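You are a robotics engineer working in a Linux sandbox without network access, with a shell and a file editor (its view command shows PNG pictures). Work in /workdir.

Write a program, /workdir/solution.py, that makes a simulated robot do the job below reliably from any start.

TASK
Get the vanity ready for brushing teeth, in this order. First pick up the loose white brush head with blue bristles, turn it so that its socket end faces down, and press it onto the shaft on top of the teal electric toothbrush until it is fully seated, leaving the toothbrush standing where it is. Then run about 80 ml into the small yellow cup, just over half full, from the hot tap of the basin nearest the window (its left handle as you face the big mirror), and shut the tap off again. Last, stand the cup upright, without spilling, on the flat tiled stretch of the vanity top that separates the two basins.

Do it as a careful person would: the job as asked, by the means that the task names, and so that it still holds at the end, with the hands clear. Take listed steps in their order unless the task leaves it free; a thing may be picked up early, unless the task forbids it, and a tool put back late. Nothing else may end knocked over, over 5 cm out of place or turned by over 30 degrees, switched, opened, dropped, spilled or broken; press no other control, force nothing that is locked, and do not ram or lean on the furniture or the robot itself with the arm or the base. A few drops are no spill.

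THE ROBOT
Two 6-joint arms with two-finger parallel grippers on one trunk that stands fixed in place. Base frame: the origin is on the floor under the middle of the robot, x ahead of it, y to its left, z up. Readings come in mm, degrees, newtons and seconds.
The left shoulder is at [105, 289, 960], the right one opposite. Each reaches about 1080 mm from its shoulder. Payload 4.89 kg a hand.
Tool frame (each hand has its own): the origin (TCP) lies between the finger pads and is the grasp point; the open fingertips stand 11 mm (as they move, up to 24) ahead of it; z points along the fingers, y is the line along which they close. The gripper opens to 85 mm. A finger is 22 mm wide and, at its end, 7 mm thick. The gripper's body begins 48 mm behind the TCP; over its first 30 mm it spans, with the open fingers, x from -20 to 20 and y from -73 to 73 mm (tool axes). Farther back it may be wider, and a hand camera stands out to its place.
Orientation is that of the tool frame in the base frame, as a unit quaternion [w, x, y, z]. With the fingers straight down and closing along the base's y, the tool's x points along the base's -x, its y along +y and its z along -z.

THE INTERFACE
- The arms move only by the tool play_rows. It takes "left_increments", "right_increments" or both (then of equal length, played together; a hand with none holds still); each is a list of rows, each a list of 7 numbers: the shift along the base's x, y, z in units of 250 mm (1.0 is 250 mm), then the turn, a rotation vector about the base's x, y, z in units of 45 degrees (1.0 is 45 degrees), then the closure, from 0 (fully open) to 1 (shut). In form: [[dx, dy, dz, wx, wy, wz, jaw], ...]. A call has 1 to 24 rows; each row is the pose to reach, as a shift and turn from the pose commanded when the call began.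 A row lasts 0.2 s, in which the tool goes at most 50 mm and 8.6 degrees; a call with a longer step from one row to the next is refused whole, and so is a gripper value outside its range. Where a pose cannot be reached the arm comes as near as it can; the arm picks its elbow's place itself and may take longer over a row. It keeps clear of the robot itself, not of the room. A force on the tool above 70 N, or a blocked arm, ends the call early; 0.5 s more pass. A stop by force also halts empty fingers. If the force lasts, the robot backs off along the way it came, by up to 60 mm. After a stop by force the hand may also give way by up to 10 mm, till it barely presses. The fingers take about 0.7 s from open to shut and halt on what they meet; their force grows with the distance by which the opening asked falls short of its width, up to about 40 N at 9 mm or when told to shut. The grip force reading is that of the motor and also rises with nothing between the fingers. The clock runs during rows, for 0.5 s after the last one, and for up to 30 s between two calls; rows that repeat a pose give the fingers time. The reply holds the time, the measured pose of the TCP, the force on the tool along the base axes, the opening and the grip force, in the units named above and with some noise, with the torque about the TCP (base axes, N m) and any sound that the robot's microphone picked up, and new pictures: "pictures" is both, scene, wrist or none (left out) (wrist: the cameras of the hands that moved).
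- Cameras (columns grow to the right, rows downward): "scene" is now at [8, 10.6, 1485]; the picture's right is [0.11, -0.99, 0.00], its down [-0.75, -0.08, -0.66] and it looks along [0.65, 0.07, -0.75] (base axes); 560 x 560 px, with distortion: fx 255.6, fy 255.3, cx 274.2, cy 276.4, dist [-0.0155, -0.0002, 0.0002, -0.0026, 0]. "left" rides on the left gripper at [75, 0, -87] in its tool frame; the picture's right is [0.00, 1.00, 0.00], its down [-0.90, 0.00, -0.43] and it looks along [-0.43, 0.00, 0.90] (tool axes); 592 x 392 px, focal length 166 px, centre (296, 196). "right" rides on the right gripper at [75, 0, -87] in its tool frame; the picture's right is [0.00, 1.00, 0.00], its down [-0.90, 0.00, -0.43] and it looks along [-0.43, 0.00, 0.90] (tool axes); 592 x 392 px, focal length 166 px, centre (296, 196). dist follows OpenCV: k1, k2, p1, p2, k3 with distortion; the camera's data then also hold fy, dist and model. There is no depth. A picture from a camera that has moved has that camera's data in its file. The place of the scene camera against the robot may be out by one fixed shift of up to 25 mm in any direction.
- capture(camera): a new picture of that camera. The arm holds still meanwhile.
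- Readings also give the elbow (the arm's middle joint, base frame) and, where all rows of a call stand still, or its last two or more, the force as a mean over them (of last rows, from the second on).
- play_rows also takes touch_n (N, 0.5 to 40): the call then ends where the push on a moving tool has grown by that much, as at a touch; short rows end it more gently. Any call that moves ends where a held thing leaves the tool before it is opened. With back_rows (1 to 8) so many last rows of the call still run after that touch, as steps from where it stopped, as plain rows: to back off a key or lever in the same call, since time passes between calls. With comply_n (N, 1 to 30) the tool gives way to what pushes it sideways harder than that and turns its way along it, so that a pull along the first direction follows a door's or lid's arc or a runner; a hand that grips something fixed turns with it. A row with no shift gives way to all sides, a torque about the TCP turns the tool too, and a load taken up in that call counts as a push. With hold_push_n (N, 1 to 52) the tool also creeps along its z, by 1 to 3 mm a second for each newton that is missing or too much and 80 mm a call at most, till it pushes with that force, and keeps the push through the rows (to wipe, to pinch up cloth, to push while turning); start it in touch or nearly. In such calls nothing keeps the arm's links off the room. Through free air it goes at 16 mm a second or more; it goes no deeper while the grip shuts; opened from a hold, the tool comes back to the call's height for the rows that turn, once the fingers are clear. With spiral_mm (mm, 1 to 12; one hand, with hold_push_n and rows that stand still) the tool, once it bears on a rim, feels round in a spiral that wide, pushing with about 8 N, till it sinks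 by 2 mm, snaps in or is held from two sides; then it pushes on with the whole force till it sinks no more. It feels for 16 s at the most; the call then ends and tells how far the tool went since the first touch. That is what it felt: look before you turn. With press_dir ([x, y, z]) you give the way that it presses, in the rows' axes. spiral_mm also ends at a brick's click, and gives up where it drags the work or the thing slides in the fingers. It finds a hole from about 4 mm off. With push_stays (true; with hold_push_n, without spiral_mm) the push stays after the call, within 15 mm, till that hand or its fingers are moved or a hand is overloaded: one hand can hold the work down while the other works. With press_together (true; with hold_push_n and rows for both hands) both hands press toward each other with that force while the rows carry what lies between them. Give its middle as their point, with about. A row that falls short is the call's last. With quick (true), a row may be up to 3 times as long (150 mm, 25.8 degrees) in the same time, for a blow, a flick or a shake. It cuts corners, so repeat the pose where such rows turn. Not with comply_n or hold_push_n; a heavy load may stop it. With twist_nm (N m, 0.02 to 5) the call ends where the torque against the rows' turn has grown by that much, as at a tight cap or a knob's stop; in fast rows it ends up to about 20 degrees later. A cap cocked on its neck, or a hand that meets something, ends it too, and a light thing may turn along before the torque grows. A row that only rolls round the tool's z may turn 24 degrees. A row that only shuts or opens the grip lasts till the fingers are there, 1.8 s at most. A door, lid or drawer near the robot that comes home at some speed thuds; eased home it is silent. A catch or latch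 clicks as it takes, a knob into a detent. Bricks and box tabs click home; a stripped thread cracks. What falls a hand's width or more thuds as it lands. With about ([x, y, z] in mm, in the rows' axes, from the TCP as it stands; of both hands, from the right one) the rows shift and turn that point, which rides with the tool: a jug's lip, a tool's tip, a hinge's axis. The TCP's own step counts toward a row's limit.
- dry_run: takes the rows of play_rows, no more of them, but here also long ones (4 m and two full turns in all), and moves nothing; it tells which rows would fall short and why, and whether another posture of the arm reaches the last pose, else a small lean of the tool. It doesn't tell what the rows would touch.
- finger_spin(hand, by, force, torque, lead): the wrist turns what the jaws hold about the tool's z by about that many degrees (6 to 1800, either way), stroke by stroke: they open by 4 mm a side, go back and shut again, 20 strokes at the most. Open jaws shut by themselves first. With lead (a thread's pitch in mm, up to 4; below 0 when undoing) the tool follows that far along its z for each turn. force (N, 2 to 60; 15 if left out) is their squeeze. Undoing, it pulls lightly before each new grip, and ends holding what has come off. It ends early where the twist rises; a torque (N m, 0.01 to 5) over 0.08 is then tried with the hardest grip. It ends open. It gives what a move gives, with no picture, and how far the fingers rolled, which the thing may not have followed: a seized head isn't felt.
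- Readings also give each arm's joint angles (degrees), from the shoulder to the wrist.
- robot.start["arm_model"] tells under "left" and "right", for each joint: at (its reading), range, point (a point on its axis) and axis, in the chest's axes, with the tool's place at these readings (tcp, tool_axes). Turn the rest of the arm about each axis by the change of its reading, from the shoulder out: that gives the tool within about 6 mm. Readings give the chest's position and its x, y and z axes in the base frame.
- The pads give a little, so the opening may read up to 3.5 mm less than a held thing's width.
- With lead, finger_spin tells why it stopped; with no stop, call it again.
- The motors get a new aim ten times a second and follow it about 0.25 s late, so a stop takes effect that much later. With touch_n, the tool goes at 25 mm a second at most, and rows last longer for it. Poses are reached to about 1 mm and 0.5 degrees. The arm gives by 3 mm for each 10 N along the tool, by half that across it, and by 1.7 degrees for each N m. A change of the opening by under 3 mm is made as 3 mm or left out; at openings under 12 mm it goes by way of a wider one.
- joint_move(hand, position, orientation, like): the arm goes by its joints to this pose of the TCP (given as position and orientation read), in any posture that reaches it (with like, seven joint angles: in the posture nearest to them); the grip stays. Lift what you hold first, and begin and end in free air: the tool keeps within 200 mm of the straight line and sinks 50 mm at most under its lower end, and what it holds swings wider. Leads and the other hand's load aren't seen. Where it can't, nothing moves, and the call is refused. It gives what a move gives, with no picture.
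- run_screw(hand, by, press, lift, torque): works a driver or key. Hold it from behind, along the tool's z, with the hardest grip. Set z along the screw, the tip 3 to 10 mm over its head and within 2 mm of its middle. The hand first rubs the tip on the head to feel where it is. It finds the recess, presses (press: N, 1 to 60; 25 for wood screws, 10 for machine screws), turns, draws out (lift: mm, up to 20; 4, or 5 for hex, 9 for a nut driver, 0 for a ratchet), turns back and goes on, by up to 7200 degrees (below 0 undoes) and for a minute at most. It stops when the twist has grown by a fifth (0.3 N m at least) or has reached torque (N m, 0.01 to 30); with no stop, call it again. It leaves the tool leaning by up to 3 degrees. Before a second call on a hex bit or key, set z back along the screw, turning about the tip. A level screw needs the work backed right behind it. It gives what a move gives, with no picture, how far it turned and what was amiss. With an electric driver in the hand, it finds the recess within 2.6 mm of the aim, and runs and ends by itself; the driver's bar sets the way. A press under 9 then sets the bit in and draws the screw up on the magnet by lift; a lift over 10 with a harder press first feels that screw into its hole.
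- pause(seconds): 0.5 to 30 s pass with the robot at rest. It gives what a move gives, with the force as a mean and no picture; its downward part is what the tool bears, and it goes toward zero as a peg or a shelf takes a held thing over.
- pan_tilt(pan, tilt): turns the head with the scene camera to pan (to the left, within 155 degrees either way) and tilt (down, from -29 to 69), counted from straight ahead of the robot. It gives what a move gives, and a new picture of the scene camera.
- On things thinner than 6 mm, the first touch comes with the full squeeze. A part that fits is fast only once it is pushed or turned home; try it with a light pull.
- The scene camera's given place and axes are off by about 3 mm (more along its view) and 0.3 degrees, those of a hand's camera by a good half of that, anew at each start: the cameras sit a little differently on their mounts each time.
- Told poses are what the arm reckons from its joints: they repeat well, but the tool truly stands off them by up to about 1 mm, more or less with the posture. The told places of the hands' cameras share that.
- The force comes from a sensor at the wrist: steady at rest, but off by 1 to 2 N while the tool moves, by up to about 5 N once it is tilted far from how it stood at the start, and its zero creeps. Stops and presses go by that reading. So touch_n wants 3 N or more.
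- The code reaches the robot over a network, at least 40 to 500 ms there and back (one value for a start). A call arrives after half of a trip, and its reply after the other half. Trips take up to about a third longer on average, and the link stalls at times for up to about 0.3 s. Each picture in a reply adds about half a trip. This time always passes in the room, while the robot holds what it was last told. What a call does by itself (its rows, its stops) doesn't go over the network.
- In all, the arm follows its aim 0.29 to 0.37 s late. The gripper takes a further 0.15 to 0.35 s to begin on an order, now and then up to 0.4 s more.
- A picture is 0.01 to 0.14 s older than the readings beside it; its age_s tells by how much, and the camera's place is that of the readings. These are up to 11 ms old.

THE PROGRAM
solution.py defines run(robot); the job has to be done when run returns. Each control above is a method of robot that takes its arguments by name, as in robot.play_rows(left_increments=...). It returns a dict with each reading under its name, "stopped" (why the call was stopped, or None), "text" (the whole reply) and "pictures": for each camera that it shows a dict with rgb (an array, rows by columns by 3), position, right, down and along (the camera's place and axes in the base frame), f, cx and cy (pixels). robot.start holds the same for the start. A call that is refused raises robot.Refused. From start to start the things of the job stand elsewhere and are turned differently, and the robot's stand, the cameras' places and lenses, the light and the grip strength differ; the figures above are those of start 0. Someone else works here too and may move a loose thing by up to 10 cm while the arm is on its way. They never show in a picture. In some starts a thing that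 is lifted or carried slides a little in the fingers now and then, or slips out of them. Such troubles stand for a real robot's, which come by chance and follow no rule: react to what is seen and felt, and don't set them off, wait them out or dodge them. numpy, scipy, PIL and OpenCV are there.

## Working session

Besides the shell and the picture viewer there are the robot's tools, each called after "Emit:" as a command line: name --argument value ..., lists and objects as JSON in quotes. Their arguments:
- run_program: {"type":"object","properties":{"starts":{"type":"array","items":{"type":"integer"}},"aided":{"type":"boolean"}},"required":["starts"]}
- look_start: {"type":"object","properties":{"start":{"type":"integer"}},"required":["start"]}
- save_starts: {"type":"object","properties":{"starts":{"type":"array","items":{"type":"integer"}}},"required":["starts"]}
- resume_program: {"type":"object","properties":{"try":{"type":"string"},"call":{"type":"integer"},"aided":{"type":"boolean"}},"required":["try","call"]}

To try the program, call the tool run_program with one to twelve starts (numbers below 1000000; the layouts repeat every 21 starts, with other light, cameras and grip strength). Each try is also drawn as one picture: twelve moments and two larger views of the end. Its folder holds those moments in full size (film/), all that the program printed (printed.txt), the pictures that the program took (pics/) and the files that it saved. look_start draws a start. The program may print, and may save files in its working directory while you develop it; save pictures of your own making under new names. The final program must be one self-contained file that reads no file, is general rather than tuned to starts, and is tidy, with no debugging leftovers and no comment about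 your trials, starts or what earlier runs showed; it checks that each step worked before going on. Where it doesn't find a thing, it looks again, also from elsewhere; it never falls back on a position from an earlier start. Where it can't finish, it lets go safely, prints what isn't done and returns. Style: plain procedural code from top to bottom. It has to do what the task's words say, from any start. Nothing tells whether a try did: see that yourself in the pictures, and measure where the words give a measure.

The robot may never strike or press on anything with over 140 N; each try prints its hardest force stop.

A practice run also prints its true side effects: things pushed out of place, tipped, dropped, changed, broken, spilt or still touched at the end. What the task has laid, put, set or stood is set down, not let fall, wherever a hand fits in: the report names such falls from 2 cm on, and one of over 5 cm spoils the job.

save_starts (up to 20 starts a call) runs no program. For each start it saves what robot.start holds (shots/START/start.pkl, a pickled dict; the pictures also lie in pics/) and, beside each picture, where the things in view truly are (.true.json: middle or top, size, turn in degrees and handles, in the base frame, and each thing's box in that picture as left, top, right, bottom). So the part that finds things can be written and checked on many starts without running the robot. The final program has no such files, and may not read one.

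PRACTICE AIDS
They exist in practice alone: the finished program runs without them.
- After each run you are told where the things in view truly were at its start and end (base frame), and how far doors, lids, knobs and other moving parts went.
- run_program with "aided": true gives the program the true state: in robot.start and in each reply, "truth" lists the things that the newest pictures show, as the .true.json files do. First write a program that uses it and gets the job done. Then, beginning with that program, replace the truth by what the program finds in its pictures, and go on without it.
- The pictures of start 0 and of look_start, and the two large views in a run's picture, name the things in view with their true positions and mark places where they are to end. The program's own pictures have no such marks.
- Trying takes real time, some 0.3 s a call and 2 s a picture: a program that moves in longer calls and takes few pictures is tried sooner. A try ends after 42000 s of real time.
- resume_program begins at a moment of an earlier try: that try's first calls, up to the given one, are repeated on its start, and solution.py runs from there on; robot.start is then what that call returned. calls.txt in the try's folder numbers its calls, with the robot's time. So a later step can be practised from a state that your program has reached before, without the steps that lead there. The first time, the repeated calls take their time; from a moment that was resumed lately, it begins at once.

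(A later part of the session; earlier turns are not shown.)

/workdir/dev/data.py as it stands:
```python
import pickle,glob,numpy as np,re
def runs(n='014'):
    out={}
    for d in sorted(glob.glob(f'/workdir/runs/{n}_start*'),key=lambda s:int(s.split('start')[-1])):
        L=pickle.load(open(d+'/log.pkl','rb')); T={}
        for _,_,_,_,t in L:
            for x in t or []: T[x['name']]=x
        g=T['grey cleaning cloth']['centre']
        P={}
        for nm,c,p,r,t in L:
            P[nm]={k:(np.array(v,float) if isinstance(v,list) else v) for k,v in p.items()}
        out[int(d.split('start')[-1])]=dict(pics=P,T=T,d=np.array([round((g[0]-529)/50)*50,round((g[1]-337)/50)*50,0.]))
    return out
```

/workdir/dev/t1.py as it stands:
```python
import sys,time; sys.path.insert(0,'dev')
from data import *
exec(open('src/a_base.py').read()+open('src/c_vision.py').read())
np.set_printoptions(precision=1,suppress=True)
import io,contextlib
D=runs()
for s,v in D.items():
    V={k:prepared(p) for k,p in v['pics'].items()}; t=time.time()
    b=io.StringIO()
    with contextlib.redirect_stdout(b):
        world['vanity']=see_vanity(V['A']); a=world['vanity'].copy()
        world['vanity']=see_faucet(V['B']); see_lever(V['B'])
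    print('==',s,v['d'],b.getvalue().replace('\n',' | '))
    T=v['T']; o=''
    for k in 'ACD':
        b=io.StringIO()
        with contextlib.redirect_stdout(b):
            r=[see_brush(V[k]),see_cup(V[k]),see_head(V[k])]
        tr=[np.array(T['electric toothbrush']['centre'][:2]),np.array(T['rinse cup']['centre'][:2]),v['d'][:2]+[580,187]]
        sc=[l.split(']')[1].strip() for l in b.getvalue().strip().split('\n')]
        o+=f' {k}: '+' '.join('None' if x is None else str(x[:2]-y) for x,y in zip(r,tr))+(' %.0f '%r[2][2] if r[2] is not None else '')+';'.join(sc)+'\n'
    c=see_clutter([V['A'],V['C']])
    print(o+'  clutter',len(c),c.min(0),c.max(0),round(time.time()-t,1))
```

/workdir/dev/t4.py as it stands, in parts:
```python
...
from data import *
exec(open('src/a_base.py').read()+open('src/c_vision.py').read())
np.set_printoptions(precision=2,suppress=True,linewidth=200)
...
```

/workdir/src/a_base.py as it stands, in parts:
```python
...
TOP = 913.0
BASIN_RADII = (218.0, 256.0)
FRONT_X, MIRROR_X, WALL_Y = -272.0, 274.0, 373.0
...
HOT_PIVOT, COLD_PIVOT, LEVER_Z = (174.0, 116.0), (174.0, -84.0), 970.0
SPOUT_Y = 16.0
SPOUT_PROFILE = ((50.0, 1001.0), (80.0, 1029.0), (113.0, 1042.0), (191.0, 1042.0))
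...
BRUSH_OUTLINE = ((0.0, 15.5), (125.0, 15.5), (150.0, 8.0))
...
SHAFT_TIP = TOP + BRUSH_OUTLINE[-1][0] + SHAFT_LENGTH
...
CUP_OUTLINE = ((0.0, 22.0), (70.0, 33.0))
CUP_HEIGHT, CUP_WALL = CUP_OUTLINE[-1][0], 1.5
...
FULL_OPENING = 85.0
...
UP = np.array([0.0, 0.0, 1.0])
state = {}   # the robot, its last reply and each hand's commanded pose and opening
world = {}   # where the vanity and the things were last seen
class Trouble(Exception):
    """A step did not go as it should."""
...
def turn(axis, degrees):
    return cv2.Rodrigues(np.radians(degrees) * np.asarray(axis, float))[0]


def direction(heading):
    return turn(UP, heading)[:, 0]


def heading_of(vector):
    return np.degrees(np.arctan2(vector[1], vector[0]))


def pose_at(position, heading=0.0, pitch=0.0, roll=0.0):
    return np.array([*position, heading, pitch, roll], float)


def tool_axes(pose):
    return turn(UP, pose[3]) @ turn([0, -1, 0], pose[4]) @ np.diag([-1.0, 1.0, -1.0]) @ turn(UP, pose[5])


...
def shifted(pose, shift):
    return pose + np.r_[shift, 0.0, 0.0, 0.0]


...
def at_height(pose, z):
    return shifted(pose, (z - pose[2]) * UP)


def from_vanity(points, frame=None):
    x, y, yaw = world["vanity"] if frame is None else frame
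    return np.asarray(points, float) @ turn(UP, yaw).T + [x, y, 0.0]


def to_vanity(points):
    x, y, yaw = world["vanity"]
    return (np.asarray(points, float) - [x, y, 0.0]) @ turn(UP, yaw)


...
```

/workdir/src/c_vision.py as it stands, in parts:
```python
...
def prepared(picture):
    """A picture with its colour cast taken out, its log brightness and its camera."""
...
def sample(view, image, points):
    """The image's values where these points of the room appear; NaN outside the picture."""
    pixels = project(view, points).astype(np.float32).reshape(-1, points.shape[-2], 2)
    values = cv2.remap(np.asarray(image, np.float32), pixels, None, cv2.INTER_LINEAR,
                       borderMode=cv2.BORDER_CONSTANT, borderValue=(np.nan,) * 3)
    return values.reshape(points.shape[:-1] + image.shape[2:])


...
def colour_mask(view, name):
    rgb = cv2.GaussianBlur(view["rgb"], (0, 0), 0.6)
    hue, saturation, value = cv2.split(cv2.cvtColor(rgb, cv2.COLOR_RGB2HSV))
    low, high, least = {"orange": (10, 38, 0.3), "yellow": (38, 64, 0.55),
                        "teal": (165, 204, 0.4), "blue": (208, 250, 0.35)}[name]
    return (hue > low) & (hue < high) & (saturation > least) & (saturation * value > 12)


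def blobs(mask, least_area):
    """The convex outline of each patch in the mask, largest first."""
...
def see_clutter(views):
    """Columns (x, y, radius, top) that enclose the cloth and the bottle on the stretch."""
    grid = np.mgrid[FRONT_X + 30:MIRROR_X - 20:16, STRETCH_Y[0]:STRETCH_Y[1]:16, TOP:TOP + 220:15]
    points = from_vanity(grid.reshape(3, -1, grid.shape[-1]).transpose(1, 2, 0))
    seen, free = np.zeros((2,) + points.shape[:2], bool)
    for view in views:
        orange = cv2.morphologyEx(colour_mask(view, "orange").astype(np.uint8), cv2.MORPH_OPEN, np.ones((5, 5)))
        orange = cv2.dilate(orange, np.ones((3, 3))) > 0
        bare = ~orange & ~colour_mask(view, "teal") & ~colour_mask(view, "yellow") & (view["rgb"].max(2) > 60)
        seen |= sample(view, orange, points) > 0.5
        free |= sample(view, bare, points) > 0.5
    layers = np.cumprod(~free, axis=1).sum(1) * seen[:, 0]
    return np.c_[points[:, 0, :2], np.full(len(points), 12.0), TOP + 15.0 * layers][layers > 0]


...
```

View /tmp/a.png

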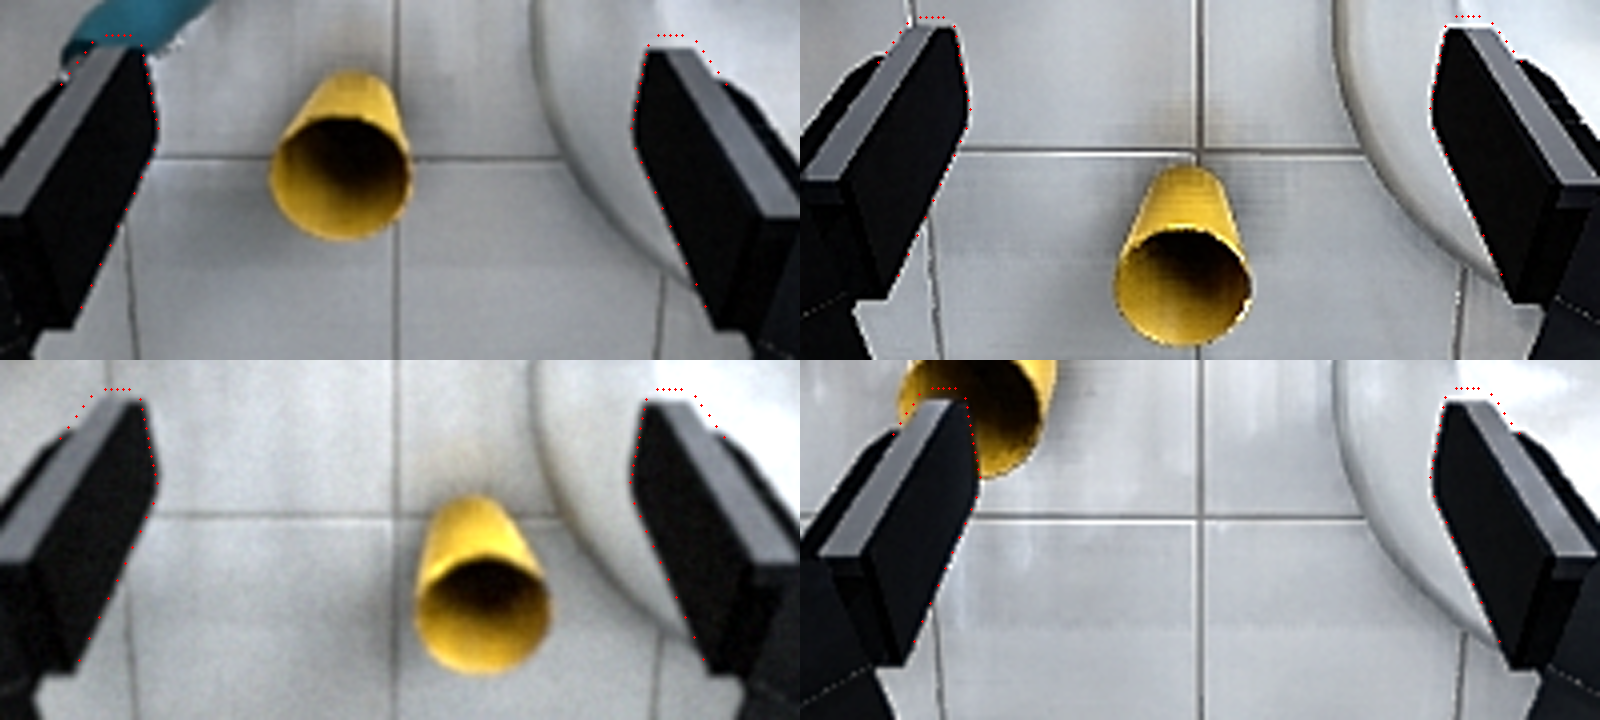

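```bash
cd /workdir; cat > src/b_move.py <<'E'
# ---------------------------------------------------------------- moving

def measured(hand):
    reply = state["reply"]
    w, x, y, z = reply[hand + "_orientation"]
    return np.array(reply[hand + "_position"], float), Rotation.from_quat([x, y, z, w]).as_matrix()


def begin(robot):
    state.clear()
    world.clear()
    state.update(robot=robot, reply=robot.start, load=None, tap_open=False)
    for hand in ("left", "right"):
        position, axes = measured(hand)
        heading = heading_of(axes[:, 1]) - 90
        pitch = np.degrees(np.arctan2(axes[:, 2] @ direction(heading), -axes[2, 2]))
        state[hand] = {"pose": pose_at(position, heading, pitch), "axes": axes,
                       "opening": FULL_OPENING, "camera_aside": 0.0}


def pose_of(hand):
    return state[hand]["pose"]


def width():
    return state["reply"]["left_gripper_width"]


def wait(seconds):
    state["reply"] = state["robot"].pause(seconds=seconds)


def between(start, goal, step=45.0, angle=8.0):
    change = goal - start
    count = int(np.ceil(max(np.linalg.norm(change[:3]) / step, np.abs(change[3:]).sum() / angle, 1)))
    return [start + change * k / count for k in range(1, count + 1)]


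def play(hand, poses, opening=None, touch=None):
    """Goes through the poses, one a row. Tells whether a touch of so many newtons ended the move."""
    arm = state[hand]
    if opening is not None:
        arm["opening"] = opening
    if not np.allclose(arm["axes"], tool_axes(arm["pose"]), atol=0.005):
        poses = [arm["pose"]] + poses
    for first in range(0, len(poses), 24):
        part = poses[first:first + 24]
        rows = [[*((pose - arm["pose"])[:3] / 250).tolist(),
                 *(Rotation.from_matrix(tool_axes(pose) @ arm["axes"].T).as_rotvec(degrees=True) / 45).tolist(),
                 1 - arm["opening"] / FULL_OPENING] for pose in part]
        guard = {} if touch is None else {"touch_n": touch}
        reply = state["reply"] = state["robot"].play_rows(**{hand + "_increments": rows}, **guard)
        position, axes = measured(hand)
        pose, stopped = part[-1], reply["stopped"]
        if stopped:
            log('stop', hand, stopped[:150], position, reply[hand + '_force'])  # DEBUG
            path = [point for a, b in zip([arm["pose"]] + part, part) for point in between(a, b, 0.25, 0.5)]
            pose = min(path, key=lambda p: np.linalg.norm(p[:3] - position) + 50 * np.abs(tool_axes(p) - axes).max())
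        touched = bool(stopped) and "as much as was asked" in stopped
        if stopped and not touched:
            arm.update(pose=np.r_[position, pose[3:]], axes=axes)
            raise Trouble(stopped)
        arm.update(pose=pose, axes=tool_axes(pose))
        if touched:
            return True
    return False


def move(hand, goal, step=45.0, angle=8.0, opening=None, touch=None):
    return play(hand, between(pose_of(hand), goal, step, angle), opening, touch)


def set_fingers(opening, hand="left"):
    play(hand, [pose_of(hand)] * 6, opening)


def steer(tool_point, place):
    """Brings a point of the left tool frame over a place, to a fraction of a millimetre."""
    for _ in range(10):
        position, axes = measured("left")
        miss = (place - position - axes @ tool_point) * [1, 1, 0]
        log('   steer', miss)  # DEBUG
        if np.linalg.norm(miss) < 0.3:
            return
        move("left", shifted(pose_of("left"), 0.8 * miss))


# ---------------------------------------------------------------- keeping clear

def arm_frames(hand, angles):
    """The TCP, the tool's axes and each joint's point and axis at these joint angles."""
    start = state["robot"].start
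    model = start["arm_model"][hand]
    rotation, shift = np.array(start["chest axes"], float).T, np.array(start["chest position"], float)
    points, axes = [], []
    for point, axis, at, angle in zip(np.array(model["point"]), np.array(model["axis"]), model["at"], angles):
        points.append(rotation @ point + shift)
        axes.append(rotation @ axis)
        rotation = rotation @ turn(axis, angle - at)
        shift = points[-1] - rotation @ point
    return (rotation @ model["tcp"] + shift, rotation @ np.transpose(model["tool_axes"]),
            np.array(points), np.array(axes))


def solve_arm(hand, pose, angles):
    """The joint angles near the given ones that reach a pose, or None."""
    low, high = np.transpose(state["robot"].start["arm_model"][hand]["range"])
    free, wanted = high > low, tool_axes(pose)
    angles = np.array(angles, float)
    for _ in range(40):
        tcp, tool, points, axes = arm_frames(hand, angles)
        error = np.r_[pose[:3] - tcp, 300 * Rotation.from_matrix(wanted @ tool.T).as_rotvec()]
        if np.linalg.norm(error) < 1:
            return angles
        jacobian = np.c_[np.cross(axes, tcp - points), 300 * axes][free]
        change = np.degrees(np.linalg.solve(jacobian @ jacobian.T + 25 * np.eye(len(jacobian)), jacobian @ error))
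        angles[free] += change * min(1, 15 / np.abs(change).max())
        angles = np.clip(angles, low + 2 * free, high - 2 * free)
    return None


def arm_balls(hand, angles, opening, load=None):
    """Balls (x, y, z, radius) that enclose the fingers with their load, and those of hand and forearm."""
    tcp, tool, points, _ = arm_frames(hand, angles)
    share = opening / FULL_OPENING
    tip, knuckle = 24 - 13 * share ** 2.5, 43 + 11 * share
    finger = np.array([[0, opening / 2 + 4, tip - 9, 11], [0, opening / 2 + 8, tip - 28, 14]])
    link = np.array([[0, knuckle * (0.6 + 0.35 * share), -35, 20], [0, knuckle, -60, 20], [0, knuckle - 4, -85, 22]])
    fingers = np.vstack([finger, finger * [1, -1, 1, 1]] + ([] if load is None else [load]))
    body = np.vstack([link, link * [1, -1, 1, 1], [
        [0, 0, -68, 28], [0, 0, -105, 40], [0, 0, -140, 42], [0, 0, -185, 45], [0, 0, -242, 58],
        [-36, 0, -98, 24], [80, 0, -96, 27], [45, 0, -105, 20]]])
    fingers, body = (np.c_[tcp + balls[:, :3] @ tool.T, balls[:, 3]] for balls in (fingers, body))
    forearm = np.vstack([np.linspace(points[3], points[4], 6), points[5]])
    return fingers, np.vstack([body, np.c_[forearm, np.full(len(forearm), 60.0)]])


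def obstacles(ignore=None):
    """What stands on the vanity, as upright columns (x, y, radius, top)."""
    xs, zs = np.array(SPOUT_PROFILE).T
    fixed = [[0, y, BASIN_RADII[0] - 10, TOP + 32] for y in (-38, 0, 38)]
    fixed += [[x, SPOUT_Y, 27, np.interp(x + 20, xs, zs)] for x in range(72, 200, 25)]
    fixed += [[HOT_PIVOT[0], HOT_PIVOT[1] + y, 28, LEVER_Z + 2] for y in (0, 25, 50)]
    fixed += [[COLD_PIVOT[0], COLD_PIVOT[1] - y, 28, LEVER_Z + 2] for y in (0, 25, 50)]
    fixed = np.array(fixed, float)
    columns = [np.c_[from_vanity(fixed[:, :3])[:, :2], fixed[:, 2:]], world.get("clutter", np.zeros((0, 4)))]
    for name, radius, top in (("brush", BRUSH_OUTLINE[0][1], world.get("brush_top", SHAFT_TIP)),
                              ("cup", CUP_OUTLINE[-1][1], TOP + CUP_HEIGHT)):
        if world.get(name) is not None and name != ignore:
            columns.append([[*world[name][:2], radius, top]])
    return np.vstack(columns)


def clearance(hand, poses, opening=None, load=None, ignore=None, other_pose=None):
    """The least gap between the arm and anything else over these poses; -inf where it can't reach."""
    other = "right" if hand == "left" else "left"
    other_angles = state["reply"][other + "_joint angles"]
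    if other_pose is not None:
        other_angles = solve_arm(other, other_pose, other_angles)
    if other_angles is None:
        return -np.inf
    other_balls = np.vstack(arm_balls(other, other_angles, state[other]["opening"]))
    opening = state[hand]["opening"] if opening is None else opening
    columns, angles, least = obstacles(ignore), state["reply"][hand + "_joint angles"], np.inf
    for pose in poses:
        angles = solve_arm(hand, pose, angles)
        if angles is None:
            return -np.inf
        fingers, body = arm_balls(hand, angles, opening, load)
        balls = np.vstack([fingers, body])
        aside = np.linalg.norm(balls[:, None, :2] - columns[:, :2], axis=2) - columns[:, 2]
        above = balls[:, None, 2] - columns[:, 3]
        to_columns = np.hypot(aside.clip(0), above.clip(0)) + np.maximum(aside, above).clip(None, 0)
        to_other = np.linalg.norm(balls[:, None, :3] - other_balls[:, :3], axis=2) - other_balls[:, 3]
        x, y, _ = to_vanity(balls[:, :3]).T
        gaps = np.c_[to_columns, to_other, MIRROR_X - x, WALL_Y - y].min(1) - balls[:, 3]
        least = min(least, gaps.min(), (body[:, 2] - body[:, 3] - TOP).min())
    return least


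def roomiest(options, gap_of, enough=20.0):
    """The first option that leaves enough room, else the one that leaves the most."""
    best, best_gap = None, -np.inf
    for option in options:
        gap = gap_of(option)
        if gap > best_gap + 1:
            best, best_gap = option, gap
        if gap >= enough:
            break
    log('   room', round(best_gap, 1))  # DEBUG
    if best_gap < -3:
        raise Trouble("there is no room for the arm")
    return best


def travel(hand, goal, opening=None, step=45.0):
    """Goes to a pose over whatever is in the way, no higher than it takes."""
    start = pose_of(hand)
    load = state["load"] if hand == "left" else None
    wide = max(state[hand]["opening"], opening or 0)

    def way(z):
        return [start, at_height(start, max(z, start[2])), at_height(goal, max(z, goal[2])), goal]

    def gap_of(z):
        corners = way(z)
        poses = [pose for a, b in zip(corners, corners[1:]) for pose in between(a, b, 25, 12)]
        return min(clearance(hand, poses, wide, load) - ends, 0) + 20

    ends = np.clip(clearance(hand, [start, goal], wide, load) - 2, -20, 20)
    lowest = min(start[2], goal[2])
    corners = way(roomiest(np.arange(lowest, max(lowest, 1300) + 1, 30), gap_of))
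    play(hand, [pose for a, b in zip(corners, corners[1:]) if np.any(a != b) for pose in between(a, b, step)]
         or [goal], opening)
    if np.linalg.norm(measured(hand)[0] - goal[:3]) > 8:
        raise Trouble("the %s arm did not get where it should" % hand)


E
python - <<'E'
import re
s=open('/workdir/src/c_vision.py').read()
s=s.replace('''{"orange": (10, 38, 0.3), "yellow": (38, 64, 0.55),
                        "teal": (165, 204, 0.4), "blue": (208, 250, 0.35)}[name]
    return (hue > low) & (hue < high) & (saturation > least) & (saturation * value > 12)''','''{"orange": (10, 36, 0.3), "yellow": (37, 64, 0.42),
                        "teal": (170, 203, 0.25), "blue": (210, 250, 0.28)}[name]
    mask = ((hue > low) & (hue < high) & (saturation > least) & (saturation * value > 12)).astype(np.uint8)
    if name in ("yellow", "orange"):
        mask = cv2.morphologyEx(mask, cv2.MORPH_OPEN, np.ones((2, 2)), anchor=(0, 0), iterations=0)
        mask = cv2.morphologyEx(mask, cv2.MORPH_CLOSE, np.ones((7, 7)))
    return mask > 0''').replace('''        mask = cv2.morphologyEx(mask, cv2.MORPH_OPEN, np.ones((2, 2)), anchor=(0, 0), iterations=0)\n''','').replace('if name in ("yellow", "orange"):','if name == "yellow":')
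s=s.replace('''        orange = cv2.morphologyEx(colour_mask(view, "orange").astype(np.uint8), cv2.MORPH_OPEN, np.ones((5, 5)))
        orange = cv2.dilate(orange, np.ones((3, 3))) > 0
''','''        orange = colour_mask(view, "orange").astype(np.uint8)
        for blob in blobs(colour_mask(view, "yellow"), 40):
            cv2.fillConvexPoly(orange, blob.round().astype(np.int32), 0)
        orange = cv2.dilate(cv2.erode(orange, np.ones((5, 5))), np.ones((7, 7))) > 0
''')
s=s.replace("print(","log(")
open('/workdir/src/c_vision.py','w').write(s)
E
sed -i 's/^exec(open/log=print\nexec(open/' dev/t1.py; python dev/t1.py | grep -v ==; python - <<'E'
import pickle; d=pickle.load(open('/workdir/shots/0/start.pkl','rb')); print([k for k in d]); print(d['arm_model']['left'])
E
```

```text
 A: [-2.1 -1.4] [-1.7 -0.7] [-2.8  1.6] 0 0.91;0.96;0.93 63 -11
 C: None [-0.8 -1.3] [-4.2  6.1] -3 0.69;0.95;0.91 66 -8
 D: [-3.1  1.3] [ 1.2 -0.8] [-1.8  5.2] -3 0.81;0.96;0.82 65 -9
  clutter 136 [ 504.5 -340.2   12.   928. ] [ 728.6  -20.2   12.  1138. ] 2.9
 A: [-4.8  7. ] [-7.   1.2] [-5.8  5.6] -1 0.84;0.95;0.95 65 -10
 C: None [-4.7 -1.3] [-4.   5.4] -1 0.64;0.22;0.87;0.92 65 -9
 D: [-2.4  3.9] [-4.1 -0.5] [-3.4  5.3] -1 0.85;0.96;0.92 63 -9
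  clutter 141 [ 494.6 -239.3   12.   928. ] [ 780.2   82.2   12.  1078. ] 3.0
 A: [-6.1  2.2] [-4.9 -0.8] None0.83;0.94
 C: [-7.9  1.8] [-4.8 -2. ] [-5.4  4.4] -3 0.83;0.96;0.83 65 -8
 D: None [-2.9 -1.7] [-4.1  4.2] -1 0.95;0.79 65 -10
  clutter 140 [ 495.9 -291.1   12.   928. ] [ 877.9   30.7   12.  1123. ] 2.3
 A: [1.7 3.8] [-2.1  2.9] [0.7 5.2] -1 0.86;0.97;0.88 63 -12;0.74 69 9;0.74 64 6
 C: None [0.9 0.6] [0.5 6. ] -3 0.97;0.86 64 -8
 D: [3.1 1. ] [-1.8  2.4] [-0.5  5.2] -1 0.84;0.87;0.88 65 -10;0.8 64 -9
  clutter 133 [ 507.3 -335.5   12.   928. ] [ 748.   -15.6   12.  1138. ] 2.7
 A: [-3.8  3.5] [-2.5 -0.5] None0.89;0.96
 C: None [-0.2 -4.3] [-0.8  0.2] -2 0.75;0.24;0.95;0.9 64 -8
 D: [-4.6  2.6] [-2.7 -2.9] [-1.7  1.4] -0 0.87;0.95;0.87 63 -11
  clutter 139 [ 500.9 -283.8   12.   928. ] [ 740.3   20.6   12.  1138. ] 2.3
 A: [-4.9  4.6] [-6.7  3.7] [-4.4  4.6] -2 0.83;0.94;0.86 64 -11
 C: None None [-4.6  4.8] -2 0.69;0.51;0.23;0.38;0.9 65 -9
 D: [-6.8  0.7] None [-5.1  3.3] -0 0.84;0.42;0.83 64 -10
  clutter 139 [ 498.7 -336.2   12.   928. ] [ 833.5  -15.3   12.  1138. ] 2.9
 A: [0.9 3.4] None [-48.4 150.7] -9 0.87;0.74;0.99 60 11;0.83 65 13;0.93 64 -11
 C: None [-0.5 -1.5] [1.3 4.4] -3 0.31;0.27;0.95;0.9 65 -8
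 D: [2.3 3.3] [-2.4 -1. ] [1.1 4.4] -3 0.84;0.97;0.89 65 -9
  clutter 136 [ 501.1 -288.8   12.   928. ] [ 754.2   32.4   12.  1138. ] 3.1
 A: [-1.5  5.8] [-6.   6.3] [-53.8 151.6] -9 0.84;0.94;0.98 68 12
 C: None [-5.3  3. ] [-4.7  8.4] -2 0.93;0.86 65 -9
 D: [-3.2  4. ] [-4.3  3.8] [-4.1  7.8] -0 0.88;0.95;0.91 65 -10
  clutter 134 [ 499.3 -335.2   12.   928. ] [ 786.9  -14.9   12.  1138. ] 2.6
 A: [0.2 3.5] [-4.1  1.8] [-2.   3.4] 0 0.84;0.95;0.89 64 -12
 C: None [-3.4 -0.6] [-1.5  4.6] -3 0.54;0.92;0.91 65 -7
 D: None [-2.9 -0.3] [-2.4  3.5] -1 0.7;0.96;0.82 64 -10
  clutter 143 [ 451.  -336.8   12.   928. ] [ 785.8  -16.    12.  1138. ] 2.3
 A: [-2.8  5.3] [-1.7  0.7] None0.81;0.88
 C: None [-0.3 -0.9] [-0.7  3.8] -3 0.77;0.31;0.92;0.81 65 -8
 D: [-3.7 -0.4] [-0.7 -0.8] [0.5 2.4] 1 0.83;0.9;0.81 63 -11
  clutter 138 [ 450.8 -341.7   12.   928. ] [ 849.3  -20.4   12.  1093. ] 2.7
 A: [0.1 4.5] [-1.4  0.8] None0.82;0.95
 C: None [ 0.8 -1.1] [-1.8  6.5] -3 0.07;0.85;0.92 65 -8
 D: None [ 0.4 -0.5] [-0.9  5.3] -2 0.73;0.96;0.89 65 -9
  clutter 145 [ 516.2 -338.7   12.   928. ] [ 851.   -17.6   12.  1138. ] 2.8
 A: None [-5.2  1.6] [-3.1  3.9] -1 0.75;0.34;0.96;0.92 63 -11
 C: None [-4.3 -0.1] [-3.4  5.3] -3 0.96;0.88 65 -8
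 D: [-2.1  2. ] None [-3.3  5.1] -3 0.85;0.71;0.81 65 -8
  clutter 139 [ 448.4 -334.5   12.   928. ] [ 688.1  -14.3   12.  1138. ] 2.6
['stopped', 'text', 'time', 'left_position', 'left_orientation', 'left_force', 'left_moment', 'left_gripper_width', 'left_finger_force', 'left_joint angles', 'left_elbow', 'right_position', 'right_orientation', 'right_force', 'right_moment', 'right_gripper_width', 'right_finger_force', 'right_joint angles', 'right_elbow', 'chest position', 'chest axes', 'head pan, tilt', 'pictures', 'arm_model']
{'at': [-18.92, -19.93, 0.0, 85.37, 65.45, 89.98, -18.96], 'range': [[-170.0, 170.0], [-95.0, 112.0], [0.0, 0.0], [2.0, 164.0], [-66.0, 273.0], [-170.0, 170.0], [-175.0, 175.0]], 'point': [[60.0, 420.0, 0.0], [104.7, 289.5, 0.0], [104.7, 289.5, 0.0], [-74.8, 366.4, 399.6], [262.5, 482.0, 562.5], [303.7, 361.9, 562.5], [398.3, 394.3, 462.5]], 'axis': [[0.0, 0.0, -1.0], [-0.3242, 0.946, 0.0], [0.0, 0.0, 0.0], [-0.3242, 0.946, 0.0], [0.3242, -0.946, 0.0], [0.946, 0.3242, 0.0002], [-0.0003, 0.0002, 1.0]], 'slides': [False, False, False, False, False, False, False], 'tcp': [398.4, 394.2, 320.4], 'tool_axes': [[-1.0, 0.0007, -0.0003], [0.0007, 1.0, -0.0002], [0.0003, -0.0002, -1.0]]}
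```

```bash
cd /workdir; cat > dev/t5.py <<'E'
import sys,time,pickle; sys.path.insert(0,'dev')
from PIL import Image
log=print
exec(open('src/a_base.py').read()+open('src/c_vision.py').read())
L=pickle.load(open('runs/008_start0/log.pkl','rb'))
ims=[]
for i in (5,4,6):
    V=prepared(L[i][2]); T=np.array([688,89,0.]); d=(T-V['position'])*[1,1,0]; d/=np.linalg.norm(d); a=np.cross(d,UP)
    z=np.arange(1140,905,-.25); s=np.arange(-30,30,.25)
    im=np.nan_to_num(sample(V,V['rgb'],T+z[:,None,None]*UP+s[None,:,None]*a)); im=np.clip(255*(im/255)**.75,0,255).astype('uint8')
    for zz in range(910,1140,10):
        r=int((1140-zz)*4); im[r,:20]=255; cv2.putText(im,str(zz),(0,r-2),0,.35,(255,255,0))
    for ss in range(-20,21,5): im[::12,int((ss+30)*4)]=(255,0,0)
    ims.append(im)
Image.fromarray(np.hstack(ims)).save('/tmp/a.png')
E
python dev/t5.py
```

```text
(no output)
```

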